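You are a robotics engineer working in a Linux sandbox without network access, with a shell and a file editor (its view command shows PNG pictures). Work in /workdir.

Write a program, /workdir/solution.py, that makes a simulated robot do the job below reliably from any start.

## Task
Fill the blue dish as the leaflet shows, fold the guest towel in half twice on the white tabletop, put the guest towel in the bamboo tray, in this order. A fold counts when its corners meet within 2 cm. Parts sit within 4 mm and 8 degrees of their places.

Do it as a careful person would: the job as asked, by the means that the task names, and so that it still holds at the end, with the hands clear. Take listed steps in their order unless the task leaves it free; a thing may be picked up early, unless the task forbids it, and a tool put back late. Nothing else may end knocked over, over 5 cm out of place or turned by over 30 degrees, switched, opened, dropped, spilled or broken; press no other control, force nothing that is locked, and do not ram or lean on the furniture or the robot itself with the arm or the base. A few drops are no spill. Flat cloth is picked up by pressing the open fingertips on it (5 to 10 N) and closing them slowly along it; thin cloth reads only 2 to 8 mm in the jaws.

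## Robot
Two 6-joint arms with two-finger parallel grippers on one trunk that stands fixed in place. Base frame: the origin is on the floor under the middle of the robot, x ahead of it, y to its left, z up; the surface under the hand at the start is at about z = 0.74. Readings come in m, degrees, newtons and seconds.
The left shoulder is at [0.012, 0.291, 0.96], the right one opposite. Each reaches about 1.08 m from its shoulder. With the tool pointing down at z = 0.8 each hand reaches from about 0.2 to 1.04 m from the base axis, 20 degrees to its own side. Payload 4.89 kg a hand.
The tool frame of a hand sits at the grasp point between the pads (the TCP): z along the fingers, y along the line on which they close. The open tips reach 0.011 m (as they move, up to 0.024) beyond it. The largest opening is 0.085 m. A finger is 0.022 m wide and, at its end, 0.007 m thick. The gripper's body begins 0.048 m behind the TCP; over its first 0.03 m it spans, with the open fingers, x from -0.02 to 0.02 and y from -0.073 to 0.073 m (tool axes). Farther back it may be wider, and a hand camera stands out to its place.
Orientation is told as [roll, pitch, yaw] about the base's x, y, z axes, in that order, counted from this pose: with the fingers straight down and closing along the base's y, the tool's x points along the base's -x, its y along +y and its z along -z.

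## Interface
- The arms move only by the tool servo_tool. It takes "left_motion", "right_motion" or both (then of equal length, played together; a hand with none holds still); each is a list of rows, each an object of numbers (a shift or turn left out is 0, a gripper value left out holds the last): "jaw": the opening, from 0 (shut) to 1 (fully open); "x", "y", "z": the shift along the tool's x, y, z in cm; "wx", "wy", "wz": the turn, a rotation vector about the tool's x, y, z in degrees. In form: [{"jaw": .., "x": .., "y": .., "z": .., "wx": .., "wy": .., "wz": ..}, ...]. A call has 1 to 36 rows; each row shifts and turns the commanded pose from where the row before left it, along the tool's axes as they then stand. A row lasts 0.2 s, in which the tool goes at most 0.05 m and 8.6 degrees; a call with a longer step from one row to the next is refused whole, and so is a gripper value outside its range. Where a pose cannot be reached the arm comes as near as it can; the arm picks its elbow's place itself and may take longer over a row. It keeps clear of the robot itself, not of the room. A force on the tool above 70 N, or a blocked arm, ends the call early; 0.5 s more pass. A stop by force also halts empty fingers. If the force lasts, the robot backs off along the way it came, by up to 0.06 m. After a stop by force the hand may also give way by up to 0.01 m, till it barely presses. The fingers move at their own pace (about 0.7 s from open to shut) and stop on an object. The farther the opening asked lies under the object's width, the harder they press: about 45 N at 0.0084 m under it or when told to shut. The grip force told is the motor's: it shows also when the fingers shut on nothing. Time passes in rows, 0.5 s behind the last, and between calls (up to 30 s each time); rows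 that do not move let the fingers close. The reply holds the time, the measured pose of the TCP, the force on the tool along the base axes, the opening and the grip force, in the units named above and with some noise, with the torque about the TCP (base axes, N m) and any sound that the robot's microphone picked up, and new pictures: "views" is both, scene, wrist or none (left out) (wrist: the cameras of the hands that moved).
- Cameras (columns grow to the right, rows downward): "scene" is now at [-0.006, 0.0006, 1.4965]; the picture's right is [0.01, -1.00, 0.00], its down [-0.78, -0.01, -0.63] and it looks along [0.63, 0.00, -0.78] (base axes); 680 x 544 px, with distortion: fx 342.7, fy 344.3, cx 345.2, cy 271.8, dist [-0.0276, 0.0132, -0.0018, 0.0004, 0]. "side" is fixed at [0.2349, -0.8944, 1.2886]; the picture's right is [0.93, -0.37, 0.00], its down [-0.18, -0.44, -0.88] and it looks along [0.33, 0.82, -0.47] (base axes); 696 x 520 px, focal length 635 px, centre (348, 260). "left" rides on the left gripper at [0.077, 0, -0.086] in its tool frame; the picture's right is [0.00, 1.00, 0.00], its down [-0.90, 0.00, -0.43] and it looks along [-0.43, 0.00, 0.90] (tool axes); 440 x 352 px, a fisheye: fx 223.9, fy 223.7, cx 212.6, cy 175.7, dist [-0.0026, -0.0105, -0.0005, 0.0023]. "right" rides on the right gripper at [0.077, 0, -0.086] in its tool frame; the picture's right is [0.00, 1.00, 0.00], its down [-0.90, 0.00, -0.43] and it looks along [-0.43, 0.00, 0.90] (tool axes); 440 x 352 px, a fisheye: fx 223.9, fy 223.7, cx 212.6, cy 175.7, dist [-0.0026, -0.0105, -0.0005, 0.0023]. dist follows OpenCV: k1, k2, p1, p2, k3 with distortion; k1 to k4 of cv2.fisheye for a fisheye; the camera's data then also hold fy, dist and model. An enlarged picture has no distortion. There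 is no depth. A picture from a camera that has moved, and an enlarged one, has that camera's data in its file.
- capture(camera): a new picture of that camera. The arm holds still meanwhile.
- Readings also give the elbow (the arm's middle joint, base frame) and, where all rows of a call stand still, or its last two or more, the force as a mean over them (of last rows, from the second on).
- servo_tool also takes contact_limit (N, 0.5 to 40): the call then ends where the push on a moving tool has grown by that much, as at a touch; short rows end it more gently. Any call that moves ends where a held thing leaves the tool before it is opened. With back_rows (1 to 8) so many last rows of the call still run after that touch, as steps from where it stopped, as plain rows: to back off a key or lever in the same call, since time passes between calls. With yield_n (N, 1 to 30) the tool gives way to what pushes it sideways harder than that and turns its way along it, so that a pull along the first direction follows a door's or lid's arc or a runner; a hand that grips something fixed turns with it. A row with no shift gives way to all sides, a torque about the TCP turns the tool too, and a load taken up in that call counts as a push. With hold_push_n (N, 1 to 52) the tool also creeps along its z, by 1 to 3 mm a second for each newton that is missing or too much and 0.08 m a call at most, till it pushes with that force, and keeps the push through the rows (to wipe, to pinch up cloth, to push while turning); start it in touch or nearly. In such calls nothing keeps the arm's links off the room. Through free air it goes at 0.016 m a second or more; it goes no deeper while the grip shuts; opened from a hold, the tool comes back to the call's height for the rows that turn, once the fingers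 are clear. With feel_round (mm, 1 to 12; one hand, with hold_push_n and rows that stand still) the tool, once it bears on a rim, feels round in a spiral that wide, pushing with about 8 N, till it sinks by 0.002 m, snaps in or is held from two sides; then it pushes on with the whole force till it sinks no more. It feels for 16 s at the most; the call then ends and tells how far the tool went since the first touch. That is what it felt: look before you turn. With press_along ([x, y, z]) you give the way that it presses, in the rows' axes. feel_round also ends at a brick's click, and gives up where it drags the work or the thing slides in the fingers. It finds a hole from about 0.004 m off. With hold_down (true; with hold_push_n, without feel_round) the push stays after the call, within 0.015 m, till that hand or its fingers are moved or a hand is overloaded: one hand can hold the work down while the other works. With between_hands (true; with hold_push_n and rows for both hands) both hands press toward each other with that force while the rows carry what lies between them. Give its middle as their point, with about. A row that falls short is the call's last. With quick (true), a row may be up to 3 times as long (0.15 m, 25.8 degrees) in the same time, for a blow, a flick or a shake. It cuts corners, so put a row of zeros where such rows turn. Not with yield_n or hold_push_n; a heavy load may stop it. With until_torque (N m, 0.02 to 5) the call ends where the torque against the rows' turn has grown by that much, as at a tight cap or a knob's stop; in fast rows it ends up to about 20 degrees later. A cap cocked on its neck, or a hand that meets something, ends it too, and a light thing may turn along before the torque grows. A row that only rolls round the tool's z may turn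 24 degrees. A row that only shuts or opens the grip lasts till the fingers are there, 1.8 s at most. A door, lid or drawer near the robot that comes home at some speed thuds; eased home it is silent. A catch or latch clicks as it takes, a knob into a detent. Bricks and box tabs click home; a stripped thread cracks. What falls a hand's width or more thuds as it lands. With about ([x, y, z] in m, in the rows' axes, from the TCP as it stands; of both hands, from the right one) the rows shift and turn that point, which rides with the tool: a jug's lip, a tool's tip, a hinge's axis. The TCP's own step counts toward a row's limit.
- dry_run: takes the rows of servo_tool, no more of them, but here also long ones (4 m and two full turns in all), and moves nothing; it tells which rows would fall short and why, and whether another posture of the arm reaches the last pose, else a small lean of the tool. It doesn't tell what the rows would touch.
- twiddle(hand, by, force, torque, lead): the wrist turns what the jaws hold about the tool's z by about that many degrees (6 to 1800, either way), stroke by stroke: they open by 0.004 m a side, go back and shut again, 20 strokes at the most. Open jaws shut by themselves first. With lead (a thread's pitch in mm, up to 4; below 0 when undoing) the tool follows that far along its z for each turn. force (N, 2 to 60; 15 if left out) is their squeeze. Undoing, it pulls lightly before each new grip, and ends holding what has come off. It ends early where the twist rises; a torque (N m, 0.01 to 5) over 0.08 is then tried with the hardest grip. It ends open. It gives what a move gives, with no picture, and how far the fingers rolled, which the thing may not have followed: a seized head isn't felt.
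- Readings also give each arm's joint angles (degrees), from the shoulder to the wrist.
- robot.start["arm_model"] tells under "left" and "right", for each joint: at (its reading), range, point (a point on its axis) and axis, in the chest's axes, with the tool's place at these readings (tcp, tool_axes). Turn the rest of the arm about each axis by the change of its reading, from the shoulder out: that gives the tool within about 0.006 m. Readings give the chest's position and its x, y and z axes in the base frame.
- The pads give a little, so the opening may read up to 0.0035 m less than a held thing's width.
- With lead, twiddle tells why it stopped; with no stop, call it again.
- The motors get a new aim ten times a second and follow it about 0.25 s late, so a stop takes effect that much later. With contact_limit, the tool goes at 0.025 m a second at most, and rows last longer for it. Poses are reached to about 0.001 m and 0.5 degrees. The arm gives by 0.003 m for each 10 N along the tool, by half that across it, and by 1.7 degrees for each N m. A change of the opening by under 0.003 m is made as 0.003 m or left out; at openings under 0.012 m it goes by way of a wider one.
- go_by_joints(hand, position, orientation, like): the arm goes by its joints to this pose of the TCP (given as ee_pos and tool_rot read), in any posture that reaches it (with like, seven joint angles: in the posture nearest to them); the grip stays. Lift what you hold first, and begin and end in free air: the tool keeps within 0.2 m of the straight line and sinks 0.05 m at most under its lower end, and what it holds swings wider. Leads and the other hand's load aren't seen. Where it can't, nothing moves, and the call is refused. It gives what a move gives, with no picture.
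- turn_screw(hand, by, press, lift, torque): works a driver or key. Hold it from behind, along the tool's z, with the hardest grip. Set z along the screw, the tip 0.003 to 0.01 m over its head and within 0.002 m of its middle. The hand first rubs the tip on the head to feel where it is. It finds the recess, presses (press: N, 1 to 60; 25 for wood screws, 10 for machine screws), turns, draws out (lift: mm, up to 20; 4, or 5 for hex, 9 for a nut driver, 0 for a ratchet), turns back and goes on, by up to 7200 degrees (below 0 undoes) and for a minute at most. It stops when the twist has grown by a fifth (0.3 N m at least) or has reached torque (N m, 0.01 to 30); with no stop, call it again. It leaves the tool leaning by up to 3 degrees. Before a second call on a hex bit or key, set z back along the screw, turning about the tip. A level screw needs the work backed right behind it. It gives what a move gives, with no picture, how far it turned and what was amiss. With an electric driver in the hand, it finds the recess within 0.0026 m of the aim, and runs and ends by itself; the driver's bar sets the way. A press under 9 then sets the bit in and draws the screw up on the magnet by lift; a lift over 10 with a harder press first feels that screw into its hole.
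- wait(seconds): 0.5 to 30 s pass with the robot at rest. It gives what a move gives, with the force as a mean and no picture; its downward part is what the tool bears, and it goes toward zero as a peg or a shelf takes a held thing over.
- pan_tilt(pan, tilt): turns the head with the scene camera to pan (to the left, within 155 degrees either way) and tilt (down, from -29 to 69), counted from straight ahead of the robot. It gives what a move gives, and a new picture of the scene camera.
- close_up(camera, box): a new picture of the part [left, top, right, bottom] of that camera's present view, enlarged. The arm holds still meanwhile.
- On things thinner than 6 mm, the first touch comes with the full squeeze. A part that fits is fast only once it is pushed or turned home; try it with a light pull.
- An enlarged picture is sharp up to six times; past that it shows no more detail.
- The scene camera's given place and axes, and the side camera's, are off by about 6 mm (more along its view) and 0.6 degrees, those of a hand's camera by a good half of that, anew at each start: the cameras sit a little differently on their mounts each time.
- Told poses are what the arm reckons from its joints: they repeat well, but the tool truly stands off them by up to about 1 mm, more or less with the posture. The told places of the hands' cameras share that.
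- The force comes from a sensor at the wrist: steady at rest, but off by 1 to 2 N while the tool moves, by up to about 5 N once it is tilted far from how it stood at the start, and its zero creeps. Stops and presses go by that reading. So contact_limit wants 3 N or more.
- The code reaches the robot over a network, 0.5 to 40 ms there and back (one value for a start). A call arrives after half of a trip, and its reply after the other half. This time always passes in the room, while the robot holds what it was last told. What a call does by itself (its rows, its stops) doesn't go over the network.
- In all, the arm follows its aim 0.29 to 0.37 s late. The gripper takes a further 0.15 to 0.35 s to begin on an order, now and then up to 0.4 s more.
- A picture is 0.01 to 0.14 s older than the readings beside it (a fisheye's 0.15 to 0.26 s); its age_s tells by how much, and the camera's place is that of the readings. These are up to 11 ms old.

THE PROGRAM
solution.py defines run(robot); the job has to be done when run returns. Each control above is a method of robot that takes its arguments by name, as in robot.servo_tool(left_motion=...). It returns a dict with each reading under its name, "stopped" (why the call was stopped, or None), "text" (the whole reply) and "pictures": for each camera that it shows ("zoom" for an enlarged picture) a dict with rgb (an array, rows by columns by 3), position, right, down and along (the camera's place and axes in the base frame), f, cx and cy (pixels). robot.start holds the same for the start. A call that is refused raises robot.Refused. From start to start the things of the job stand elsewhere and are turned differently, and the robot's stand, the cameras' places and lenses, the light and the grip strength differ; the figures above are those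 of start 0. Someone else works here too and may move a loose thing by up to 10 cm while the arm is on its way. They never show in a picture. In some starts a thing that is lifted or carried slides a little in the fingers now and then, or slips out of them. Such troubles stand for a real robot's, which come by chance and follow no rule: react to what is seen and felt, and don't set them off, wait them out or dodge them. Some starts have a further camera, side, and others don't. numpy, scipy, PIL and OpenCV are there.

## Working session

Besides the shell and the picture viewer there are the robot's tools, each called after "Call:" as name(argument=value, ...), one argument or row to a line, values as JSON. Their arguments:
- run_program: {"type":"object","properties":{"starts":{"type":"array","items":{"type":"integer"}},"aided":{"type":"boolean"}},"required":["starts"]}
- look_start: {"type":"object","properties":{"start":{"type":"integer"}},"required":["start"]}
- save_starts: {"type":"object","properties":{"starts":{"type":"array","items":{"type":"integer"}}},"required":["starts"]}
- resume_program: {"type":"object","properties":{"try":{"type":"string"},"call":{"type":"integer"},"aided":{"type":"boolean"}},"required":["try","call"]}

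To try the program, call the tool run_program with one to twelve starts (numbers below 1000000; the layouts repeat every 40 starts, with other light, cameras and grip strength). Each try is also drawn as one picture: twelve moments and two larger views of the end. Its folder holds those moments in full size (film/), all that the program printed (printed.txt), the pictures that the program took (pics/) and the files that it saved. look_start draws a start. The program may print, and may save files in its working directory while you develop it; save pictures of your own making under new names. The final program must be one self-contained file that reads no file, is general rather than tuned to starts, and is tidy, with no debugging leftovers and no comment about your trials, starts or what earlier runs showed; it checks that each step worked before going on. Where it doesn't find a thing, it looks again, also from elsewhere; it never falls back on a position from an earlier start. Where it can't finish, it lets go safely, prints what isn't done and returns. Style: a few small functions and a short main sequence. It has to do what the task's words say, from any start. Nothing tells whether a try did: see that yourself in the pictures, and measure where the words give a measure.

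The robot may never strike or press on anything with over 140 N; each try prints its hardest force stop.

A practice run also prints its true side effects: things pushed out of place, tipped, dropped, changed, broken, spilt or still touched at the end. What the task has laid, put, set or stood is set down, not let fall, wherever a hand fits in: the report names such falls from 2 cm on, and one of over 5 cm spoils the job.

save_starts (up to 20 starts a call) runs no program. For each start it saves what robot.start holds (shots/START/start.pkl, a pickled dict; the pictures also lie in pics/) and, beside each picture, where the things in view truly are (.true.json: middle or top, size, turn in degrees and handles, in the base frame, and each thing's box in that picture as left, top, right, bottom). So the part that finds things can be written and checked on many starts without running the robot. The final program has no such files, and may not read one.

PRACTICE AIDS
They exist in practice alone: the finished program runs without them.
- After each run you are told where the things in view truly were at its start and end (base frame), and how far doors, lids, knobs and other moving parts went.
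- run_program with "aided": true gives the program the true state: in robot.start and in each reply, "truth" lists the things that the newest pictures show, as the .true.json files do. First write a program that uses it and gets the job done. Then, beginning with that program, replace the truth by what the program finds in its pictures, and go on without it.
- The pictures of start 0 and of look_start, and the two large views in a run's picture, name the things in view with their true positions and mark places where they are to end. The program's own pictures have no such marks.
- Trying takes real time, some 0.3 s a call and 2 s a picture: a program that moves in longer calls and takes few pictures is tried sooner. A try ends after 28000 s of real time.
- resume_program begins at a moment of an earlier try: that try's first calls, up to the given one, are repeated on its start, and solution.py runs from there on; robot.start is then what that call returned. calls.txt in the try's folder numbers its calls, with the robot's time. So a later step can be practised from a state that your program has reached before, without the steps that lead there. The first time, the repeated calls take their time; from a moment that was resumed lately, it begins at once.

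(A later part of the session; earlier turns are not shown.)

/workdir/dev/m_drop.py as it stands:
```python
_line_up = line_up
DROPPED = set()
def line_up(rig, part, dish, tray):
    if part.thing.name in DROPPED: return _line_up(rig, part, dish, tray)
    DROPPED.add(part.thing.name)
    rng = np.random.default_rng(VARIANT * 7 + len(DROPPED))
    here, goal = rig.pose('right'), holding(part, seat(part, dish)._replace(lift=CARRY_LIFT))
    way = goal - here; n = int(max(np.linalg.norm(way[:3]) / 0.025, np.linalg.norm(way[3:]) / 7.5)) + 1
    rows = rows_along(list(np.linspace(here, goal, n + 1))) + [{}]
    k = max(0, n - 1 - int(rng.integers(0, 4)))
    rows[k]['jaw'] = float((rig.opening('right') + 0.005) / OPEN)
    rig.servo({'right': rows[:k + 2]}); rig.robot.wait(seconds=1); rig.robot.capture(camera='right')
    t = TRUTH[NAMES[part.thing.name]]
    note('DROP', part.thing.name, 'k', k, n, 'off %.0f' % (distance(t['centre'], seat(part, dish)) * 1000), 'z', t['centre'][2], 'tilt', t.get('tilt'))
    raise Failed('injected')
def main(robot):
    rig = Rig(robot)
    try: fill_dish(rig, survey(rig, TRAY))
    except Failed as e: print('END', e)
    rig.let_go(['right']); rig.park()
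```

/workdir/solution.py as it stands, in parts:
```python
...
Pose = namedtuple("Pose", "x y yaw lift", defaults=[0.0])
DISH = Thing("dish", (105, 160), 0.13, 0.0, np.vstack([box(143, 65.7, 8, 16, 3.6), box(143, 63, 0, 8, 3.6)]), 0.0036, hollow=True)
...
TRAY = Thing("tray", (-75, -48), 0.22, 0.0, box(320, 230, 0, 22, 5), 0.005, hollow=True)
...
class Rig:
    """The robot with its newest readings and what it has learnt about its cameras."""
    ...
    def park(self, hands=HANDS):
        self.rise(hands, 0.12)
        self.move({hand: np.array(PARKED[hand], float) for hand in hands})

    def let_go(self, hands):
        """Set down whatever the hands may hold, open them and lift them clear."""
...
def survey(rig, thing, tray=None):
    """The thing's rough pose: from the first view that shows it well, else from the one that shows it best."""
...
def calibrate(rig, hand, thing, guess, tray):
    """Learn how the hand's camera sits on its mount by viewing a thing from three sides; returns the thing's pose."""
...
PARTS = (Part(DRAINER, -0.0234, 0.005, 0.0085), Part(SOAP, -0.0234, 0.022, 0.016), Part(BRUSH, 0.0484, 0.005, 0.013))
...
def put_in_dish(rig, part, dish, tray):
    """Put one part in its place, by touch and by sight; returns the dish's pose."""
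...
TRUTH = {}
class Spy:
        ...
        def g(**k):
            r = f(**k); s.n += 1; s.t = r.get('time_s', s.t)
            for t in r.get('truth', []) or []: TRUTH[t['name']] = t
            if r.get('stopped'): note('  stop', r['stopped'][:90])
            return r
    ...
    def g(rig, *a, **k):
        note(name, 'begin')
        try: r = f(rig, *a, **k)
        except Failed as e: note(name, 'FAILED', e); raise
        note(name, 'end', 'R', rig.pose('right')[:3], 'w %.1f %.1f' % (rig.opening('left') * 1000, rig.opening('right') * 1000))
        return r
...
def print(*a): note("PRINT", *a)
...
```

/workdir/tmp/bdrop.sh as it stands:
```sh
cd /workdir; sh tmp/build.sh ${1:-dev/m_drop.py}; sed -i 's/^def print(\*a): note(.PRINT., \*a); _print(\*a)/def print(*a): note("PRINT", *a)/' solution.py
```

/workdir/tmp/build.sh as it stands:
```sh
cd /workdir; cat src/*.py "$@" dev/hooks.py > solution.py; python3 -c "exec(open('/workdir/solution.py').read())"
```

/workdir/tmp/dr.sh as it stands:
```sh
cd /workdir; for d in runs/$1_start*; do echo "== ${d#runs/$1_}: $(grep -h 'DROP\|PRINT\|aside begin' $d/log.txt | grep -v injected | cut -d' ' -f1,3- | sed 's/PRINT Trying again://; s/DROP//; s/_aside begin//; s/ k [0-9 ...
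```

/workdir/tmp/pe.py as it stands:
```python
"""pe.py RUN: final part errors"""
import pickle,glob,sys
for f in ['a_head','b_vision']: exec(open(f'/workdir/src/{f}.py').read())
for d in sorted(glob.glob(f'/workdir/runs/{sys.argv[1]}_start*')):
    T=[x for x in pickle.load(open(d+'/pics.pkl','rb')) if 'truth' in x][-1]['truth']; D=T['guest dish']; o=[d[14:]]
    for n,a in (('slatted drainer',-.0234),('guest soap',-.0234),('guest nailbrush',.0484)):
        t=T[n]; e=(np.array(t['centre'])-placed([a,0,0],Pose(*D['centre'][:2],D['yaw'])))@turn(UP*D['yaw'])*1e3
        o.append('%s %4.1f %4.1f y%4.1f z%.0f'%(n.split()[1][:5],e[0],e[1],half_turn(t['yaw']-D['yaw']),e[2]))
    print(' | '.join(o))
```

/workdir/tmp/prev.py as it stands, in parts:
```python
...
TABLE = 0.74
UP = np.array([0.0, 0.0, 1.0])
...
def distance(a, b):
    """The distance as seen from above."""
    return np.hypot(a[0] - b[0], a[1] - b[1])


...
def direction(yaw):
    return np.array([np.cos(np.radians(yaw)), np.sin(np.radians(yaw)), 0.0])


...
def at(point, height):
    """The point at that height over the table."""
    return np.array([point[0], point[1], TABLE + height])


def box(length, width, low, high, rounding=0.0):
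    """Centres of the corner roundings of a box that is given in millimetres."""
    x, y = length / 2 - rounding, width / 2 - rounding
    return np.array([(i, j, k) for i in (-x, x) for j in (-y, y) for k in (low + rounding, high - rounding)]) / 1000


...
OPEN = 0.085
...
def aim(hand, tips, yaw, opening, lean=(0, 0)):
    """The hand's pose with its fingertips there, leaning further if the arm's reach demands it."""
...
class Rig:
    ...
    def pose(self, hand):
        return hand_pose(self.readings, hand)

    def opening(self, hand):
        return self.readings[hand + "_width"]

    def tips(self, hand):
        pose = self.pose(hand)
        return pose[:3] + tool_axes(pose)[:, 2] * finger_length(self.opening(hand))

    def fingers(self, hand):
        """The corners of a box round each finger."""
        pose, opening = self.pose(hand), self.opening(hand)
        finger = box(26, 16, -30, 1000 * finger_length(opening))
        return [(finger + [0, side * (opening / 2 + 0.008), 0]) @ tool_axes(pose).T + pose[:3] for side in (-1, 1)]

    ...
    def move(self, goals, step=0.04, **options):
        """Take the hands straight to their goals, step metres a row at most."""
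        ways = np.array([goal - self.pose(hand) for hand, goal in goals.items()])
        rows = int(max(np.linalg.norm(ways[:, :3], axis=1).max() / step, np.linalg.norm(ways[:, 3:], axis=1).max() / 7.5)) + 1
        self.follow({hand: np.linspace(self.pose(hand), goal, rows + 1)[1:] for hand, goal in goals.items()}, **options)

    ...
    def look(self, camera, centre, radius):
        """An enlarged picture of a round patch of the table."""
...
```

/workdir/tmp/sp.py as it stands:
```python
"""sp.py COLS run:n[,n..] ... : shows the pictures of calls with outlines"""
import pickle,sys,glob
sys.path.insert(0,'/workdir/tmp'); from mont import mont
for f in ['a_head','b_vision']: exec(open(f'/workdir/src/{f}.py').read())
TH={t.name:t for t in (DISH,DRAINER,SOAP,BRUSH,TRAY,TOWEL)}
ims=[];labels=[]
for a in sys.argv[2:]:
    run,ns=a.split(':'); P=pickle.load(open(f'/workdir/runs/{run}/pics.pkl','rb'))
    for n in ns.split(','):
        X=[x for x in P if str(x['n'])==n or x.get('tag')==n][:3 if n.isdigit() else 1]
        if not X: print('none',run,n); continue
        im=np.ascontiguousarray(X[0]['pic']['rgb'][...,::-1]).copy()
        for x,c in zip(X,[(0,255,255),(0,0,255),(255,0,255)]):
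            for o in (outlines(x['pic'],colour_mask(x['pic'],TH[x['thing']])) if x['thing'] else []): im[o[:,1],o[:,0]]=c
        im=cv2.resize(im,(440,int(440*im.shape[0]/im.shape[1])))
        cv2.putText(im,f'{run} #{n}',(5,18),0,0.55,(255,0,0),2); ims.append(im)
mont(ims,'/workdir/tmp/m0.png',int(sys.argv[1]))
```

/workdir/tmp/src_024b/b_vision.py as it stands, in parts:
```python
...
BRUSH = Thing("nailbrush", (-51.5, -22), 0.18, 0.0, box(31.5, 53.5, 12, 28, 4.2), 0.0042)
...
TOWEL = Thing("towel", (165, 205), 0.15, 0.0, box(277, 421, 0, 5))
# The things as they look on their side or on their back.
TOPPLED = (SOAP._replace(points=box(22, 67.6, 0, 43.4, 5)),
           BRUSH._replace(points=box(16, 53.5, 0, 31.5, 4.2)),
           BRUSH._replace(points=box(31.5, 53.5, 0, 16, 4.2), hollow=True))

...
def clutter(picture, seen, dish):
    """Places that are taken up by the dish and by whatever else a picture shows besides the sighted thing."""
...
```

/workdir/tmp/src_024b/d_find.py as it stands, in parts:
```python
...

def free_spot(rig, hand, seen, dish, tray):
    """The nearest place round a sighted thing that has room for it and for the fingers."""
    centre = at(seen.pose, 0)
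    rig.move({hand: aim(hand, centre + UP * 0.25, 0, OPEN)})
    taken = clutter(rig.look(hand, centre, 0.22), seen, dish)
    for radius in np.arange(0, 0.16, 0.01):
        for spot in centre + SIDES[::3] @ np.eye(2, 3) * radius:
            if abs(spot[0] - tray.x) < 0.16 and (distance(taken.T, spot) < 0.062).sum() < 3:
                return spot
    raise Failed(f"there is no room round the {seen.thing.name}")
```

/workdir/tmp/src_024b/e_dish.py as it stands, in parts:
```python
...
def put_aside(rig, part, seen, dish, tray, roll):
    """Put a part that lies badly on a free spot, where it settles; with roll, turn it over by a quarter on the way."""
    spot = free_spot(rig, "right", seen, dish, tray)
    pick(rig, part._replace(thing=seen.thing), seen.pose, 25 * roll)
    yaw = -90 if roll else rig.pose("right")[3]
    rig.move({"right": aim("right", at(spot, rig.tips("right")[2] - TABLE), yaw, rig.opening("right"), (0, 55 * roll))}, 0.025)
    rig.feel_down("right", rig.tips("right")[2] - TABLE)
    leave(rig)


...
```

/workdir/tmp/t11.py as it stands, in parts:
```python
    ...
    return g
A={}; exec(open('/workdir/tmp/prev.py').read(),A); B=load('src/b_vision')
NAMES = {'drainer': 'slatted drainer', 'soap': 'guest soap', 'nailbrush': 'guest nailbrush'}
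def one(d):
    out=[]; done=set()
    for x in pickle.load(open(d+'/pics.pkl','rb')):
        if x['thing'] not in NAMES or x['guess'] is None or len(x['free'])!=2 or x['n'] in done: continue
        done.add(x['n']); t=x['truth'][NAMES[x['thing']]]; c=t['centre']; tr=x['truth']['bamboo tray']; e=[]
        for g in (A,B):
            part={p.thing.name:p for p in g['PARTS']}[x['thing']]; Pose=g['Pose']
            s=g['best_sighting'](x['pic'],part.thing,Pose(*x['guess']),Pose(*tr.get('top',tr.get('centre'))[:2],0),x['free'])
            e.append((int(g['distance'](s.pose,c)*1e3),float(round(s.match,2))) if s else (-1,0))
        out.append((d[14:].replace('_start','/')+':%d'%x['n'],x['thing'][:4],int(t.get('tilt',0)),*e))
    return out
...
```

Call:
run_program(
  starts=[93,126,130,131,132,133,134,135,136,137,138,139],
  aided=true,
)

```text
start 93: the program ran to its end; ended at 299 s after 168 calls; force stops 0; side effects: none; picture: runs/025_start93/film.png
truly, at the start (base frame, m): guest dish middle [0.636, -0.3, 0.748], turned -95.0 degrees; slatted drainer middle [0.735, -0.171, 0.748], turned 65.0 degrees; guest soap middle [0.88, -0.298, 0.751], turned -53.0 degrees; guest nailbrush middle [0.743, -0.269, 0.754], turned 45.0 degrees; guest towel middle [0.739, 0.126, 0.743], its own corners [[0.567, 0.322, 0.743], [0.628, -0.095, 0.743], [0.903, -0.066, 0.743], [0.841, 0.351, 0.743]], 100% lying open; white tabletop top [0.87, 0.1, 0.74], turned -90.0 degrees; bamboo tray top [0.73, 0.485, 0.745], turned -90.0 degrees
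truly, at the end (base frame, m): guest dish middle [0.636, -0.3, 0.748], turned -95.0 degrees; slatted drainer middle [0.638, -0.278, 0.753], turned 85.0 degrees; guest soap middle [0.639, -0.277, 0.773], turned 85.0 degrees; guest nailbrush middle [0.631, -0.349, 0.759], turned 84.0 degrees; guest towel middle [0.739, 0.126, 0.743], its own corners [[0.567, 0.322, 0.743], [0.628, -0.095, 0.743], [0.903, -0.066, 0.743], [0.841, 0.351, 0.743]], 100% lying open; white tabletop top [0.87, 0.1, 0.74], turned -90.0 degrees; bamboo tray top [0.73, 0.485, 0.745], turned -90.0 degrees

start 126: the program ran to its end; ended at 271 s after 150 calls; force stops 0; side effects: none; picture: runs/025_start126/film.png
truly, at the start (base frame, m): guest dish middle [0.623, -0.224, 0.748], turned -90.0 degrees; slatted drainer middle [0.815, -0.47, 0.748], turned 75.0 degrees; guest soap middle [0.911, -0.382, 0.751], turned 136.0 degrees; guest nailbrush middle [0.795, -0.273, 0.754], turned 117.0 degrees; guest towel middle [0.831, 0.063, 0.743], its own corners [[0.661, 0.261, 0.743], [0.717, -0.156, 0.743], [0.992, -0.13, 0.743], [0.936, 0.287, 0.743]], 100% lying open; white tabletop top [0.92, 0.05, 0.74], turned -90.0 degrees; bamboo tray top [0.78, 0.435, 0.745], turned -90.0 degrees; bamboo tray middle [0.78, 0.435, 0.751], turned -90.0 degrees
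truly, at the end (base frame, m): guest dish middle [0.623, -0.224, 0.748], turned -90.0 degrees; slatted drainer middle [0.624, -0.2, 0.753], turned -90.0 degrees; guest soap middle [0.623, -0.203, 0.773], turned -90.0 degrees; guest nailbrush middle [0.61, -0.273, 0.772], turned 97.0 degrees; guest towel middle [0.831, 0.063, 0.743], its own corners [[0.661, 0.261, 0.743], [0.717, -0.156, 0.743], [0.992, -0.13, 0.743], [0.936, 0.287, 0.743]], 100% lying open; white tabletop top [0.92, 0.05, 0.74], turned -90.0 degrees; bamboo tray top [0.78, 0.435, 0.745], turned -90.0 degrees

start 130: the program ran to its end; ended at 396 s after 205 calls; force stops 0; side effects: none; picture: runs/025_start130/film.png
truly, at the start (base frame, m): guest dish middle [0.683, -0.456, 0.748], turned -101.0 degrees; slatted drainer middle [0.582, -0.324, 0.748], turned -174.0 degrees; guest soap middle [0.859, -0.349, 0.751], turned 15.0 degrees; guest nailbrush middle [0.847, -0.443, 0.754], turned -87.0 degrees; guest towel middle [0.716, -0.043, 0.743], its own corners [[0.549, 0.156, 0.743], [0.601, -0.261, 0.743], [0.877, -0.238, 0.743], [0.824, 0.18, 0.743]], 100% lying open; white tabletop top [0.87, -0.05, 0.74], turned -90.0 degrees; bamboo tray top [0.73, 0.335, 0.745], turned -90.0 degrees; bamboo tray middle [0.73, 0.335, 0.751], turned -90.0 degrees
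truly, at the end (base frame, m): guest dish middle [0.683, -0.456, 0.748], turned -101.0 degrees; slatted drainer middle [0.686, -0.433, 0.753], turned -101.0 degrees; guest soap middle [0.688, -0.431, 0.773], turned 79.0 degrees; guest nailbrush middle [0.673, -0.503, 0.759], turned 79.0 degrees; guest towel middle [0.716, -0.043, 0.743], its own corners [[0.549, 0.156, 0.743], [0.601, -0.261, 0.743], [0.877, -0.238, 0.743], [0.824, 0.18, 0.743]], 100% lying open; white tabletop top [0.87, -0.05, 0.74], turned -90.0 degrees; bamboo tray top [0.73, 0.335, 0.745], turned -90.0 degrees

start 131: the program ran to its end; ended at 395 s after 217 calls; force stops 0; side effects: none; picture: runs/025_start131/film.png
truly, at the start (base frame, m): guest dish middle [0.591, -0.276, 0.748], turned -2.0 degrees; slatted drainer middle [0.843, -0.292, 0.748], turned 118.0 degrees; guest soap middle [0.734, -0.311, 0.751], turned -68.0 degrees; guest nailbrush middle [0.669, -0.395, 0.754], turned 77.0 degrees; guest towel middle [0.673, 0.022, 0.743], its own corners [[0.499, 0.216, 0.743], [0.564, -0.2, 0.743], [0.839, -0.168, 0.743], [0.773, 0.248, 0.743]], 100% lying open; white tabletop top [0.82, 0.0, 0.74], turned -90.0 degrees; bamboo tray top [0.68, 0.385, 0.745], turned -90.0 degrees; bamboo tray middle [0.68, 0.385, 0.751], turned -90.0 degrees
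truly, at the end (base frame, m): guest dish middle [0.59, -0.276, 0.748], turned -2.0 degrees; slatted drainer middle [0.569, -0.277, 0.753], turned 178.0 degrees; guest soap middle [0.568, -0.276, 0.773], turned -2.0 degrees; guest nailbrush middle [0.639, -0.278, 0.759], turned -2.0 degrees; guest towel middle [0.673, 0.022, 0.743], its own corners [[0.499, 0.216, 0.743], [0.564, -0.2, 0.743], [0.839, -0.168, 0.743], [0.773, 0.248, 0.743]], 100% lying open; white tabletop top [0.82, 0.0, 0.74], turned -90.0 degrees; bamboo tray top [0.68, 0.385, 0.745], turned -90.0 degrees

start 132: the program ran to its end; ended at 446 s after 239 calls; force stops 0; side effects: none; picture: runs/025_start132/film.png
truly, at the start (base frame, m): guest dish middle [0.701, -0.345, 0.748], turned -17.0 degrees; slatted drainer middle [0.502, -0.425, 0.748], turned 14.0 degrees; guest soap middle [0.663, -0.508, 0.751], turned -158.0 degrees; guest nailbrush middle [0.517, -0.338, 0.754], turned -36.0 degrees; guest towel middle [0.616, -0.02, 0.743], its own corners [[0.443, 0.175, 0.743], [0.506, -0.242, 0.743], [0.781, -0.21, 0.743], [0.717, 0.206, 0.743]], 100% lying open; white tabletop top [0.77, 0.0, 0.74], turned -90.0 degrees; bamboo tray top [0.63, 0.385, 0.745], turned -90.0 degrees; bamboo tray middle [0.63, 0.385, 0.751], turned -90.0 degrees
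truly, at the end (base frame, m): guest dish middle [0.701, -0.345, 0.748], turned -17.0 degrees; slatted drainer middle [0.678, -0.338, 0.753], turned -18.0 degrees; guest soap middle [0.68, -0.339, 0.773], turned 162.0 degrees; guest nailbrush middle [0.747, -0.36, 0.759], turned -18.0 degrees; guest towel middle [0.616, -0.02, 0.743], its own corners [[0.443, 0.175, 0.743], [0.506, -0.242, 0.743], [0.781, -0.21, 0.743], [0.717, 0.206, 0.743]], 100% lying open; white tabletop top [0.77, 0.0, 0.74], turned -90.0 degrees; bamboo tray top [0.63, 0.385, 0.745], turned -90.0 degrees

start 133: the program ran to its end; ended at 635 s after 283 calls; force stops 0; side effects: none; picture: runs/025_start133/film.png
truly, at the start (base frame, m): guest dish middle [0.636, -0.3, 0.748], turned -95.0 degrees; slatted drainer middle [0.735, -0.171, 0.748], turned 65.0 degrees; guest soap middle [0.88, -0.298, 0.751], turned -53.0 degrees; guest nailbrush middle [0.743, -0.269, 0.754], turned 45.0 degrees; guest towel middle [0.739, 0.126, 0.743], its own corners [[0.567, 0.322, 0.743], [0.628, -0.095, 0.743], [0.903, -0.066, 0.743], [0.841, 0.351, 0.743]], 100% lying open; white tabletop top [0.87, 0.1, 0.74], turned -90.0 degrees; bamboo tray top [0.73, 0.485, 0.745], turned -90.0 degrees; bamboo tray middle [0.73, 0.485, 0.751], turned -90.0 degrees
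truly, at the end (base frame, m): guest dish middle [0.636, -0.3, 0.748], turned -95.0 degrees; slatted drainer middle [0.638, -0.278, 0.753], turned 86.0 degrees; guest soap middle [0.639, -0.277, 0.773], turned -95.0 degrees; guest nailbrush middle [0.633, -0.348, 0.759], turned -95.0 degrees; guest towel middle [0.739, 0.126, 0.743], its own corners [[0.567, 0.322, 0.743], [0.628, -0.095, 0.743], [0.903, -0.066, 0.743], [0.841, 0.351, 0.743]], 100% lying open; white tabletop top [0.87, 0.1, 0.74], turned -90.0 degrees; bamboo tray top [0.73, 0.485, 0.745], turned -90.0 degrees

start 134: the program ran to its end; ended at 395 s after 215 calls; force stops 0; side effects: none; picture: runs/025_start134/film.png
truly, at the start (base frame, m): guest dish middle [0.56, -0.2, 0.748], turned 136.0 degrees; slatted drainer middle [0.761, -0.373, 0.748], turned 45.0 degrees; guest soap middle [0.71, -0.241, 0.751], turned -133.0 degrees; guest nailbrush middle [0.827, -0.266, 0.754], turned 76.0 degrees; guest towel middle [0.72, 0.102, 0.743], its own corners [[0.56, 0.307, 0.743], [0.597, -0.112, 0.743], [0.873, -0.099, 0.743], [0.836, 0.32, 0.743]], 100% lying open; white tabletop top [0.82, 0.1, 0.74], turned -90.0 degrees; bamboo tray top [0.68, 0.485, 0.745], turned -90.0 degrees; bamboo tray middle [0.68, 0.485, 0.751], turned -90.0 degrees
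truly, at the end (base frame, m): guest dish middle [0.561, -0.199, 0.748], turned 136.0 degrees; slatted drainer middle [0.578, -0.216, 0.753], turned -43.0 degrees; guest soap middle [0.579, -0.216, 0.773], turned 136.0 degrees; guest nailbrush middle [0.527, -0.167, 0.759], turned -43.0 degrees; guest towel middle [0.72, 0.102, 0.743], its own corners [[0.56, 0.307, 0.743], [0.597, -0.112, 0.743], [0.873, -0.099, 0.743], [0.836, 0.32, 0.743]], 100% lying open; white tabletop top [0.82, 0.1, 0.74], turned -90.0 degrees; bamboo tray top [0.68, 0.485, 0.745], turned -90.0 degrees

start 135: the program ran to its end; ended at 433 s after 227 calls; force stops 0; side effects: none; picture: runs/025_start135/film.png
truly, at the start (base frame, m): guest dish middle [0.646, -0.45, 0.748], turned -179.0 degrees; slatted drainer middle [0.766, -0.224, 0.748], turned -4.0 degrees; guest soap middle [0.881, -0.267, 0.751], turned 133.0 degrees; guest nailbrush middle [0.731, -0.356, 0.754], turned 159.0 degrees; guest towel middle [0.771, 0.071, 0.743], its own corners [[0.588, 0.257, 0.743], [0.672, -0.156, 0.743], [0.945, -0.111, 0.743], [0.861, 0.301, 0.743]], 100% lying open; white tabletop top [0.87, 0.05, 0.74], turned -90.0 degrees; bamboo tray top [0.73, 0.435, 0.745], turned -90.0 degrees
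truly, at the end (base frame, m): guest dish middle [0.645, -0.45, 0.748], turned -178.0 degrees; slatted drainer middle [0.669, -0.45, 0.753], turned 3.0 degrees; guest soap middle [0.668, -0.449, 0.773], turned -178.0 degrees; guest nailbrush middle [0.596, -0.452, 0.759], turned 3.0 degrees; guest towel middle [0.771, 0.071, 0.743], its own corners [[0.588, 0.257, 0.743], [0.672, -0.156, 0.743], [0.945, -0.111, 0.743], [0.861, 0.301, 0.743]], 100% lying open; white tabletop top [0.87, 0.05, 0.74], turned -90.0 degrees; bamboo tray top [0.73, 0.435, 0.745], turned -90.0 degrees

start 136: the program ran to its end; ended at 328 s after 176 calls; force stops 0; side effects: none; picture: runs/025_start136/film.png
truly, at the start (base frame, m): guest dish middle [0.642, -0.332, 0.748], turned -51.0 degrees; slatted drainer middle [0.789, -0.394, 0.748], turned 176.0 degrees; guest soap middle [0.772, -0.268, 0.751], turned -9.0 degrees; guest nailbrush middle [0.767, -0.531, 0.754], turned -136.0 degrees; guest towel middle [0.725, 0.019, 0.743], its own corners [[0.576, 0.232, 0.743], [0.592, -0.188, 0.743], [0.868, -0.189, 0.743], [0.852, 0.232, 0.743]], 100% lying open; white tabletop top [0.82, 0.0, 0.74], turned -90.0 degrees; bamboo tray top [0.68, 0.385, 0.745], turned -90.0 degrees; bamboo tray middle [0.68, 0.385, 0.751], turned -90.0 degrees
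truly, at the end (base frame, m): guest dish middle [0.643, -0.332, 0.748], turned -51.0 degrees; slatted drainer middle [0.627, -0.314, 0.753], turned 129.0 degrees; guest soap middle [0.627, -0.314, 0.773], turned -51.0 degrees; guest nailbrush middle [0.673, -0.37, 0.759], turned 129.0 degrees; guest towel middle [0.725, 0.019, 0.743], its own corners [[0.576, 0.232, 0.743], [0.592, -0.188, 0.743], [0.868, -0.189, 0.743], [0.852, 0.232, 0.743]], 100% lying open; white tabletop top [0.82, 0.0, 0.74], turned -90.0 degrees; bamboo tray top [0.68, 0.385, 0.745], turned -90.0 degrees

start 137: the program ran to its end; ended at 363 s after 191 calls; force stops 0; side effects: none; picture: runs/025_start137/film.png
truly, at the start (base frame, m): guest dish middle [0.599, -0.381, 0.748], turned -113.0 degrees; slatted drainer middle [0.72, -0.582, 0.748], turned -141.0 degrees; guest soap middle [0.803, -0.395, 0.751], turned -117.0 degrees; guest nailbrush middle [0.695, -0.358, 0.754], turned -7.0 degrees; guest towel middle [0.7, -0.026, 0.743], its own corners [[0.525, 0.167, 0.743], [0.592, -0.248, 0.743], [0.867, -0.215, 0.743], [0.799, 0.2, 0.743]], 100% lying open; white tabletop top [0.82, -0.05, 0.74], turned -90.0 degrees; bamboo tray top [0.68, 0.335, 0.745], turned -90.0 degrees; bamboo tray middle [0.68, 0.335, 0.751], turned -90.0 degrees
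truly, at the end (base frame, m): guest dish middle [0.599, -0.381, 0.748], turned -113.0 degrees; slatted drainer middle [0.61, -0.36, 0.753], turned -113.0 degrees; guest soap middle [0.609, -0.359, 0.773], turned -113.0 degrees; guest nailbrush middle [0.581, -0.426, 0.759], turned 67.0 degrees; guest towel middle [0.7, -0.026, 0.743], its own corners [[0.525, 0.167, 0.743], [0.592, -0.248, 0.743], [0.867, -0.215, 0.743], [0.799, 0.2, 0.743]], 100% lying open; white tabletop top [0.82, -0.05, 0.74], turned -90.0 degrees; bamboo tray top [0.68, 0.335, 0.745], turned -90.0 degrees

start 138: the program ran to its end; ended at 379 s after 209 calls; force stops 0; side effects: none; picture: runs/025_start138/film.png
truly, at the start (base frame, m): guest dish middle [0.7, -0.393, 0.748], turned 67.0 degrees; slatted drainer middle [0.909, -0.248, 0.748], turned -4.0 degrees; guest soap middle [0.807, -0.438, 0.751], turned -107.0 degrees; guest nailbrush middle [0.807, -0.344, 0.754], turned -66.0 degrees; guest towel middle [0.74, -0.001, 0.743], its own corners [[0.571, 0.198, 0.743], [0.625, -0.22, 0.743], [0.9, -0.196, 0.743], [0.847, 0.222, 0.743]], 100% lying open; white tabletop top [0.87, 0.0, 0.74], turned -90.0 degrees; bamboo tray top [0.73, 0.385, 0.745], turned -90.0 degrees
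truly, at the end (base frame, m): guest dish middle [0.702, -0.393, 0.748], turned 67.0 degrees; slatted drainer middle [0.692, -0.415, 0.753], turned 66.0 degrees; guest soap middle [0.693, -0.415, 0.773], turned -113.0 degrees; guest nailbrush middle [0.72, -0.349, 0.759], turned 67.0 degrees; guest towel middle [0.74, -0.001, 0.743], its own corners [[0.571, 0.198, 0.743], [0.625, -0.22, 0.743], [0.9, -0.196, 0.743], [0.847, 0.222, 0.743]], 100% lying open; white tabletop top [0.87, 0.0, 0.74], turned -90.0 degrees; bamboo tray top [0.73, 0.385, 0.745], turned -90.0 degrees

start 139: the program ran to its end; ended at 378 s after 191 calls; force stops 0; side effects: none; picture: runs/025_start139/film.png
truly, at the start (base frame, m): guest dish middle [0.5, -0.29, 0.748], turned -86.0 degrees; slatted drainer middle [0.64, -0.217, 0.748], turned -99.0 degrees; guest soap middle [0.562, -0.429, 0.751], turned 141.0 degrees; guest nailbrush middle [0.702, -0.311, 0.754], turned -29.0 degrees; guest towel middle [0.631, 0.061, 0.743], its own corners [[0.489, 0.279, 0.743], [0.491, -0.142, 0.743], [0.767, -0.152, 0.743], [0.765, 0.269, 0.743]], 100% lying open; white tabletop top [0.72, 0.05, 0.74], turned -90.0 degrees; bamboo tray top [0.58, 0.435, 0.745], turned -90.0 degrees; leaflet middle [0.924, -0.149, 0.873], turned -87.0 degrees; bamboo tray middle [0.58, 0.435, 0.751], turned -90.0 degrees
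truly, at the end (base frame, m): guest dish middle [0.501, -0.29, 0.748], turned -86.0 degrees; slatted drainer middle [0.5, -0.266, 0.753], turned 94.0 degrees; guest soap middle [0.5, -0.267, 0.773], turned 94.0 degrees; guest nailbrush middle [0.505, -0.338, 0.759], turned -86.0 degrees; guest towel middle [0.631, 0.061, 0.743], its own corners [[0.489, 0.279, 0.743], [0.491, -0.142, 0.743], [0.767, -0.152, 0.743], [0.765, 0.269, 0.743]], 100% lying open; white tabletop top [0.72, 0.05, 0.74], turned -90.0 degrees; bamboo tray top [0.58, 0.435, 0.745], turned -90.0 degrees; bamboo tray middle [0.58, 0.435, 0.751], turned -90.0 degrees
```

```bash
cd /workdir; sh tmp/dr.sh 025 | cut -c1-330; sed -n '/DROP nailbrush/,$p' runs/025_start126/log.txt | cut -c1-110 | tail -28; N=$(sed -n '/DROP nailbrush/,$p' runs/025_start126/log.txt | grep "see nailbrush" | cut -d' ' -f1 | tr -d '#' | uniq | head -4 | paste -sd,); python3 tmp/sp.py 4 025_start126:$N
```

```text
== start126: #31  drainer off 99 z 0.748 tilt 0;#40 draw;#84  SLIP;#126  nailbrush off 13 z 0.772 tilt 90;#146 PRINT END the nailbrush cannot be made out;
== start130: #29  drainer off 58 z 0.758 tilt 22;#38 draw;#57  the drainer notin;#97  soap off 71 z 0.762 tilt 90;#106 put;#153  nailbrush off 2 z 0.759 tilt 0;#160 put;
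== start131: #31  drainer off 72 z 0.764 tilt 0;#40 put;#89  soap off 30 z 0.773 tilt 0;#98 put;#147  nailbrush off 11 z 0.765 tilt 15;#154 put;#174  the nailbrush notin;
== start132: #31  drainer off 26 z 0.764 tilt 0;#40 put;#60  the drainer notin;#75  SLIP;#84 draw;#130  soap off 68 z 0.751 tilt 0;#139 draw;#185  nailbrush off 51 z 0.798 tilt 0;#194 put;
== start133: #29  drainer off 1 z 0.753 tilt 0;#36 put;#83  soap off 60 z 0.759 tilt 23;#92 draw;#138  nailbrush off 133 z 0.754 tilt 180;#154 put;#170 put;#188 put;#204 put;#222 put;#238 put;
== start134: #29  drainer off 4 z 0.753 tilt 0;#36 put;#83  soap off 26 z 0.773 tilt 0;#92 put;#155  nailbrush off 3 z 0.764 tilt 23;#162 put;#164  there is no room round the nailbrush;#170 put;
== start135: #29  drainer off 47 z 0.769 tilt 13;#38 draw;#53 draw;#97  soap off 9 z 0.773 tilt 0;#104 put;#151  nailbrush off 47 z 0.767 tilt 90;#169 draw;#182 put;
== start136: #29  drainer off 89 z 0.758 tilt 18;#38 draw;#84  soap off 74 z 0.751 tilt 0;#124  nailbrush off 2 z 0.764 tilt 26;#131 put;
== start137: #29  drainer off 26 z 0.764 tilt 2;#38 put;#85  soap off 10 z 0.773 tilt 0;#92 put;#139  nailbrush off 2 z 0.759 tilt 0;#146 put;
== start138: #29  drainer off 5 z 0.759 tilt 12;#36 put;#42  the drainer notin;#50 put;#57  SLIP;#64 put;#113  soap off 107 z 0.751 tilt 180;#157  nailbrush off 3 z 0.759 tilt 0;#164 put;
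== start139: #29  drainer off 6 z 0.761 tilt 11;#36 put;#83  soap off 85 z 0.767 tilt 0;#92 put;#139  nailbrush off 2 z 0.759 tilt 0;#146 put;
== start93: #29  drainer off 74 z 0.758 tilt 15;#69  soap off 6 z 0.773 tilt 0;#76 put;#123  nailbrush off 105 z 0.754 tilt 0;
025_start126 | drain -0.6  1.0 y 0.0 z13 | soap  2.4 -0.0 y 0.0 z33 | nailb  0.6 -13.0 y 7.0 z32
025_start130 | drain  0.3 -1.4 y 0.0 z13 | soap -2.1  0.1 y 0.0 z33 | nailb -0.4 -0.8 y 0.0 z19
025_start131 | drain  2.4 -1.7 y 0.0 z13 | soap  1.4 -0.8 y 0.0 z33 | nailb  0.6 -0.3 y 0.0 z19
025_start132 | drain -0.6 -0.0 y-1.0 z13 | soap  1.6 -0.4 y-1.0 z33 | nailb -0.0 -0.9 y-1.0 z19
025_start133 | drain  1.3  0.1 y 1.0 z13 | soap  0.2  1.0 y 0.0 z33 | nailb -0.3  1.2 y 0.0 z19
025_start134 | drain -0.6  0.4 y 1.0 z13 | soap -1.4 -0.3 y 0.0 z33 | nailb -1.7  0.6 y 1.0 z19
025_start135 | drain -0.6  0.8 y 1.0 z13 | soap  0.4 -0.2 y 0.0 z33 | nailb  0.6  0.3 y 1.0 z19
025_start136 | drain -0.7 -1.1 y 0.0 z13 | soap -0.7 -1.1 y 0.0 z33 | nailb  0.0 -0.6 y 0.0 z19
025_start137 | drain -0.2  1.9 y 0.0 z13 | soap -0.8  0.6 y 0.0 z33 | nailb  0.1  1.0 y 0.0 z19
025_start138 | drain -0.8  0.6 y-1.0 z13 | soap -0.4 -0.3 y 0.0 z33 | nailb -0.9  0.6 y 0.0 z19
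025_start139 | drain -0.6  0.7 y 0.0 z13 | soap  0.4  0.6 y 0.0 z33 | nailb -0.2  0.6 y 0.0 z19
025_start93 | drain  1.3  0.1 y 0.0 z13 | soap  0.2  1.0 y 0.0 z33 | nailb  0.8 -0.7 y-1.0 z19
#126 t232 DROP nailbrush k 5 7 off 13 z 0.772 tilt 90
#126 t232 set_down FAILED injected
#126 t232 PRINT Trying again: injected
#131 t237   see dish tilt0 err(0.7 0.0 0.5 l0.0) m0.80 l0.0
#133 t239   see nailbrush tilt90 err(-15.9 -9.3 81.9 l-5.0) m0.48 l0.0
#133 t239   see nailbrush tilt90 err(-9.8 -8.6 84.3 l-5.0) m0.45 l0.0
#133 t239   see nailbrush tilt90 err(-10.2 -15.9 -83.3 l-5.0) m0.48 l0.0
#135 t243   see nailbrush tilt90 err(12.2 0.0 -2.2 l-5.0) m0.45 l0.0
#135 t243   see nailbrush tilt90 err(6.1 -3.7 86.9 l-5.0) m0.13 l0.0
#135 t243   see nailbrush tilt90 err(16.5 0.3 -3.7 l-5.0) m0.48 l0.0
#137 t248   see nailbrush tilt90 err(-14.8 -9.6 84.4 l-5.0) m0.48 l0.0
#137 t248   see nailbrush tilt90 err(-8.5 -8.7 86.4 l-5.0) m0.43 l0.0
#137 t248   see nailbrush tilt90 err(-13.7 -14.9 86.9 l-5.0) m0.38 l0.0
#142 t258   see nailbrush tilt90 err(2.7 10.2 87.5 l-5.0) m0.39 l0.0
#142 t258   see nailbrush tilt90 err(-4.5 13.1 86.5 l-5.0) m0.53 l0.0
#142 t258   see nailbrush tilt90 err(2.4 14.0 88.1 l-5.0) m0.50 l0.0
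#144 t261   see nailbrush tilt90 err(0.1 0.9 -83.2 l-5.0) m0.45 l0.0
#144 t261   see nailbrush tilt90 err(5.3 3.2 -82.4 l-5.0) m0.49 l0.0
#144 t261   see nailbrush tilt90 err(16.2 -1.0 -5.2 l-5.0) m0.47 l0.0
#146 t264   see nailbrush tilt90 err(12.5 -0.6 -5.3 l-5.0) m0.46 l0.0
#146 t264   see nailbrush tilt90 err(3.6 -1.1 85.9 l-5.0) m0.13 l0.0
#146 t264   see nailbrush tilt90 err(15.7 0.1 -4.9 l-5.0) m0.43 l0.0
#146 t264 PRINT END the nailbrush cannot be made out
```

View /workdir/tmp/m0.png

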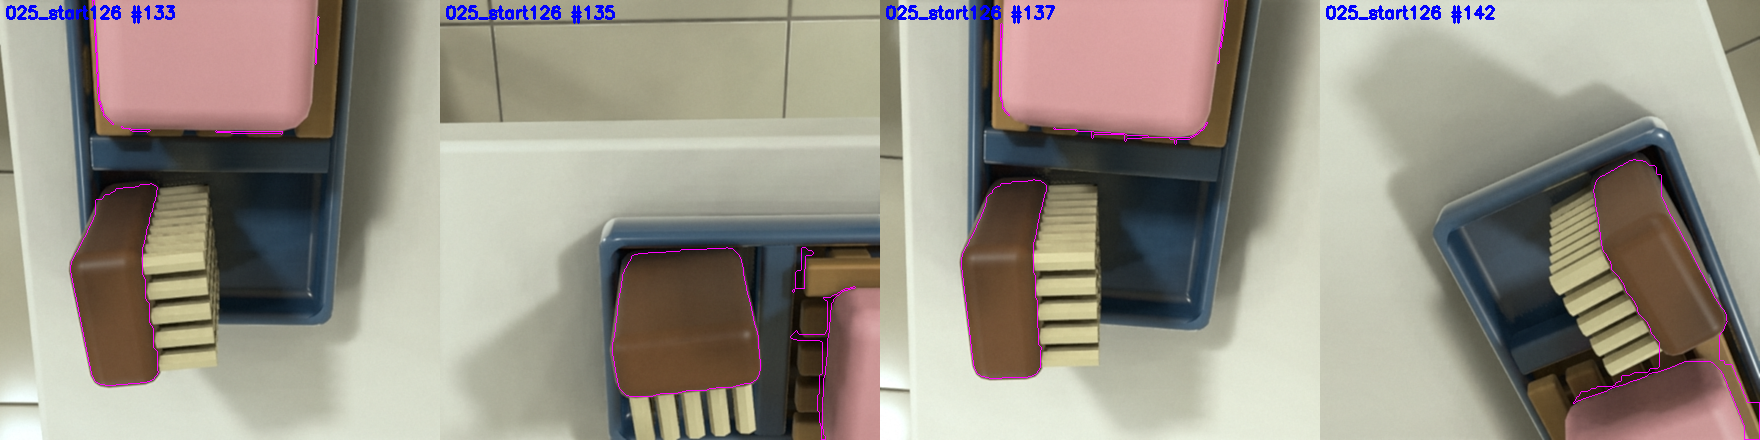

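```bash
cd /workdir; awk '{n=substr($1,2)+0} n>=138' runs/025_start133/log.txt | grep "see nail\|put_aside\|felt" | cut -c1-92 | awk '/see nail/{k=$1; if(k!=p){printf "\n%s %s", $1,$5}; printf " %s",$(NF-1); p=k; next} {printf " |%s %s %s %s %s",$3,$4,$5,$6,$8}' | head -30; echo; grep -B3 -A8 "no room" runs/025_start134/log.txt | cut -c1-110 | tail -14
```

```text
#145 none nailbrush nailbrush m0.34
#147 none nailbrush nailbrush m0.41
#149 none nailbrush nailbrush m0.40
#154 none nailbrush nailbrush m0.56 |put_aside begin    |felt 44.0 of 46.0, 7.0 |felt 35.0 of 52.1, 17.1 |put_aside end R [ -0.357
#170 tilt90 m0.34 m0.64 m0.48 |put_aside begin    |felt 44.1 of 46.0, 21.7 |felt 57.1 of 67.9, 10.8 |put_aside end R [ -0.326
#186 none nailbrush nailbrush m0.61
#188 none nailbrush nailbrush m0.61 |put_aside begin    |felt 43.9 of 46.0, 7.2 |felt 34.5 of 53.0, 18.5 |put_aside end R [ -0.32
#204 tilt90 m0.40 m0.64 m0.49 |put_aside begin    |felt 44.2 of 46.0, 22.3 |felt 56.2 of 67.5, 11.3 |put_aside end R [ -0.268
#220 none nailbrush nailbrush m0.55
#222 none nailbrush nailbrush m0.51 |put_aside begin    |felt 43.1 of 46.0, 6.6 |felt 35.2 of 52.6, 17.4 |put_aside end R [ -0.261
#238 tilt90 m0.40 m0.90 m0.45 |put_aside begin    |felt 43.3 of 46.0, 22.7 |felt 44.0 of 68.4, 24.4 |put_aside end R [ -0.266
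#254 tilt0 m0.93 |felt 45.2 of 46.0, 16.3
#261 tilt0 m0.92 |felt 43.6 of 45.2, 19.0
#270 tilt0 m0.78
#160 t299   see dish tilt0 err(0.4 -0.2 0.3 l0.0) m0.96 l0.0
#162 t301   see nailbrush tilt23 err(-3.0 2.1 -0.3 l7.1) m0.90 l11.1
#162 t301 put_aside begin
#164 t303 put_aside FAILED there is no room round the nailbrush
#164 t303 PRINT Trying again: there is no room round the nailbrush
#168 t307   see dish tilt0 err(0.3 -0.2 0.3 l0.0) m0.99 l0.0
#170 t309   see nailbrush tilt23 err(-1.4 1.1 2.2 l1.0) m0.66 l5.0
#170 t309   see nailbrush tilt23 err(52.4 -74.2 -68.2 l-4.0) m0.25 l0.0
#170 t309   see nailbrush tilt23 err(4.0 -1.1 7.0 l-4.0) m0.37 l0.0
#170 t309 put_aside begin
#172 t312 pick begin
#175 t322   felt 46.0 of 46.0, tips 22.0 [-0.4, 0.6, 0.1]
#177 t326 pick end R [ 0.528 -0.163  0.822] w 85.2 54.1
```

```bash
cd /workdir; set -e; python3 - <<'E'
def sub(f,a,b):
    s=open(f).read(); assert s.count(a)==1,(f,a,s.count(a)); open(f,'w').write(s.replace(a,b))
V='src/b_vision.py'
sub(V,'# The things as they look on their side or on their back.','# The things as they look on their side, on their end or on their back.')
sub(V,'''           BRUSH._replace(points=box(31.5, 53.5, 0, 16''','''           BRUSH._replace(points=box(16, 31.5, 0, 53.5, 4.2)),
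           BRUSH._replace(points=box(31.5, 53.5, 0, 16''')
s=open('src/d_find.py').read(); a=s.index('def free_spot(')
s=s[:a]+'''def free_spot(rig, hand, seen, dish, tray):
    """The nearest of the places round a sighted thing that have the most room for it and for the fingers."""
    centre = at(seen.pose, 0)
    rig.move({hand: aim(hand, centre + UP * 0.25, 0, OPEN)})
    taken = clutter(rig.look(hand, centre, 0.22), seen, dish)
    spots = [centre + direction(yaw) * radius for radius in np.arange(0, 0.16, 0.01) for yaw in range(0, 360, 18)]
    return min(spots, key=lambda spot: (abs(spot[0] - tray.x) > 0.16, max((distance(taken.T, spot) < 0.062).sum(), 2)))
'''
open('src/d_find.py','w').write(s)
sub('src/e_dish.py','''    yaw = -90 if roll else rig.pose("right")[3]
    rig.move({"right": aim("right", at(spot, rig.tips("right")[2] - TABLE), yaw, rig.opening("right"), (0, 55 * roll))}, 0.025)
''','''    over_spot, yaw = at(spot, rig.tips("right")[2] - TABLE), -75 if roll else rig.pose("right")[3]
    rig.move({"right": aim("right", over_spot, yaw, rig.opening("right"), direction(yaw) * -55 * roll)}, 0.025)
''')
E
python3 - <<'E'
import re
s=open('/workdir/tmp/t11.py').read()
s=s.replace("A={}; exec(open('/workdir/tmp/prev.py').read(),A)","A={}; exec(open('/workdir/solution.py').read().split('_line_up = line_up')[0],A)").replace("float(round(s.match,2))) if s","float(round(s.match,2)),int(g['size'](s.thing)[2]*1e3)) if s")
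open('/workdir/tmp/t11.py','w').write(s)
E
OMP_NUM_THREADS=1 timeout 570 python3 tmp/t11.py 025
```

```text
231
changed [('025/126:133', 'nail', 90, (18, 0.48, 28), (9, 0.84, 53)), ('025/126:137', 'nail', 90, (17, 0.48, 28), (8, 0.85, 53)), ('025/126:142', 'nail', 90, (13, 0.53, 31), (4, 0.74, 53)), ('025/126:144', 'nail', 90, (0, 0.45, 28), (2, 0.75, 53)), ('025/126:146', 'nail', 90, (12, 0.46, 28), (2, 0.63, 53))]
still far [('025/133:145', 'nail', 180, (136, 0.34, 16), (136, 0.34, 16)), ('025/133:147', 'nail', 180, (162, 0.41, 16), (162, 0.41, 16)), ('025/133:149', 'nail', 180, (141, 0.4, 16), (141, 0.4, 16)), ('025/93:130', 'nail', 0, (157, 0.41, 16), (157, 0.41, 16)), ('025/93:132', 'nail', 0, (152, 0.38, 16), (152, 0.38, 16)), ('025/93:134', 'nail', 0, (188, 0.43, 16), (188, 0.43, 16)), ('025/138:120', 'soap', 180, (23, 0.38, 43), (23, 0.38, 43))]
```

```bash
cd /workdir; cat > dev/m_brush.py <<'E'
def main(robot):
    rig = Rig(robot)
    try:
        tray = survey(rig, TRAY)
        t = TRUTH['guest dish']; dish = calibrate(rig, 'right', DISH, Pose(*t['centre'][:2], t['yaw']), tray)
        soap = np.array(TRUTH['guest soap']['centre'])
        if (soap - at(dish, 0)) @ direction(dish.yaw) > 0: dish = dish._replace(yaw=dish.yaw + 180)
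        put_in_dish(rig, PARTS[2], dish, tray)
    except Failed as e: print('END', e)
    rig.let_go(['right']); rig.park()
E
sh tmp/bdrop.sh dev/m_brush.py; sed -i "s/VARIANT = int(os.getcwd.*/VARIANT = 0/" solution.py; grep -n "^ *1\(29\|3[01]\)\b" runs/025_start126/calls.txt | cut -c1-100; grep -n "^ *14[0-3]\b" runs/025_start133/calls.txt | cut -c1-100
```

```text
129:129 236.2 s servo_tool
130:130 237.4 s servo_tool
131:131 237.4 s close_up
140:140 276.8 s servo_tool
141:141 278.2 s servo_tool
142:142 279.2 s servo_tool
143:143 279.2 s close_up
```

Call:
resume_program(
  try="025_start126",
  call=129,
  aided=true,
)

```text
start 126: the program crashed; ended at 239 s after 1 calls; force stops 0; side effects: none; picture: runs/026_start126/film.png
truly, at the start (base frame, m): guest dish middle [0.623, -0.224, 0.748], turned -90.0 degrees; slatted drainer middle [0.815, -0.47, 0.748], turned 75.0 degrees; guest soap middle [0.911, -0.382, 0.751], turned 136.0 degrees; guest nailbrush middle [0.795, -0.273, 0.754], turned 117.0 degrees; guest towel middle [0.831, 0.063, 0.743], its own corners [[0.661, 0.261, 0.743], [0.717, -0.156, 0.743], [0.992, -0.13, 0.743], [0.936, 0.287, 0.743]], 100% lying open; white tabletop top [0.92, 0.05, 0.74], turned -90.0 degrees; bamboo tray top [0.78, 0.435, 0.745], turned -90.0 degrees; bamboo tray middle [0.78, 0.435, 0.751], turned -90.0 degrees
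truly, at the end (base frame, m): guest dish middle [0.623, -0.224, 0.748], turned -90.0 degrees; slatted drainer middle [0.624, -0.2, 0.753], turned -90.0 degrees; guest soap middle [0.623, -0.203, 0.773], turned -90.0 degrees; guest nailbrush middle [0.61, -0.273, 0.772], turned 97.0 degrees; guest towel middle [0.831, 0.063, 0.743], its own corners [[0.661, 0.261, 0.743], [0.717, -0.156, 0.743], [0.992, -0.13, 0.743], [0.936, 0.287, 0.743]], 100% lying open; white tabletop top [0.92, 0.05, 0.74], turned -90.0 degrees; bamboo tray top [0.78, 0.435, 0.745], turned -90.0 degrees
Traceback (most recent call last):
  File "solution.py", line 984, in run
    try: (main if 'main' in globals() else _run)(SPY)
         ~~~~~~~~~~~~~~~~~~~~~~~~~~~~~~~~~~~~~~~^^^^^
  File "solution.py", line 882, in main
    tray = survey(rig, TRAY)
  File "solution.py", line 418, in survey
    for picture in overviews(rig, tray):
                   ~~~~~~~~~^^^^^^^^^^^
  File "solution.py", line 407, in overviews
    yield rig.look("scene", at((tray.x + 0.1, tray.y - 0.4), 0), 0.66) if tray else rig.look("scene", at((0.8, 0), 0), 0.9)
                                                                                    ~~~~~~~~^^^^^^^^^^^^^^^^^^^^^^^^^^^^^^^
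  File "solution.py", line 374, in look
    lens = self.robot.start["pictures"][camera]
           ~~~~~~~~~~~~~~~~~~~~~~~~~~~~^^^^^^^^
KeyError: 'scene'
```

Call:
resume_program(
  try="025_start133",
  call=141,
  aided=true,
)

```text
start 133: the program crashed; ended at 282 s after 2 calls; force stops 0; side effects: none; picture: runs/027_start133/film.png
truly, at the start (base frame, m): guest dish middle [0.636, -0.3, 0.748], turned -95.0 degrees; slatted drainer middle [0.735, -0.171, 0.748], turned 65.0 degrees; guest soap middle [0.88, -0.298, 0.751], turned -53.0 degrees; guest nailbrush middle [0.743, -0.269, 0.754], turned 45.0 degrees; guest towel middle [0.739, 0.126, 0.743], its own corners [[0.567, 0.322, 0.743], [0.628, -0.095, 0.743], [0.903, -0.066, 0.743], [0.841, 0.351, 0.743]], 100% lying open; white tabletop top [0.87, 0.1, 0.74], turned -90.0 degrees; bamboo tray top [0.73, 0.485, 0.745], turned -90.0 degrees; bamboo tray middle [0.73, 0.485, 0.751], turned -90.0 degrees
truly, at the end (base frame, m): guest dish middle [0.636, -0.3, 0.748], turned -95.0 degrees; slatted drainer middle [0.638, -0.278, 0.753], turned 86.0 degrees; guest soap middle [0.639, -0.277, 0.773], turned -95.0 degrees; guest nailbrush middle [0.765, -0.341, 0.754], turned 97.0 degrees; guest towel middle [0.739, 0.126, 0.743], its own corners [[0.567, 0.322, 0.743], [0.628, -0.095, 0.743], [0.903, -0.066, 0.743], [0.841, 0.351, 0.743]], 100% lying open; white tabletop top [0.87, 0.1, 0.74], turned -90.0 degrees; bamboo tray top [0.73, 0.485, 0.745], turned -90.0 degrees
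Traceback (most recent call last):
  File "solution.py", line 984, in run
    try: (main if 'main' in globals() else _run)(SPY)
         ~~~~~~~~~~~~~~~~~~~~~~~~~~~~~~~~~~~~~~~^^^^^
  File "solution.py", line 882, in main
    tray = survey(rig, TRAY)
  File "solution.py", line 418, in survey
    for picture in overviews(rig, tray):
                   ~~~~~~~~~^^^^^^^^^^^
  File "solution.py", line 407, in overviews
    yield rig.look("scene", at((tray.x + 0.1, tray.y - 0.4), 0), 0.66) if tray else rig.look("scene", at((0.8, 0), 0), 0.9)
                                                                                    ~~~~~~~~^^^^^^^^^^^^^^^^^^^^^^^^^^^^^^^
  File "solution.py", line 374, in look
    lens = self.robot.start["pictures"][camera]
           ~~~~~~~~~~~~~~~~~~~~~~~~~~~~^^^^^^^^
KeyError: 'scene'
```

```bash
cd /workdir; python3 - <<'E'
s=open('dev/m_brush.py').read()
s=s.replace("    rig = Rig(robot)\n","    robot.start = dict(robot.start, pictures={c: robot.capture(camera=c)['pictures'][c] for c in ('left', 'right', 'scene')})\n    rig = Rig(robot)\n")
open('dev/m_brush.py','w').write(s)
E
sh tmp/bdrop.sh dev/m_brush.py; sed -i "s/VARIANT = int(os.getcwd.*/VARIANT = 0/" solution.py
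```

```text
(no output)
```

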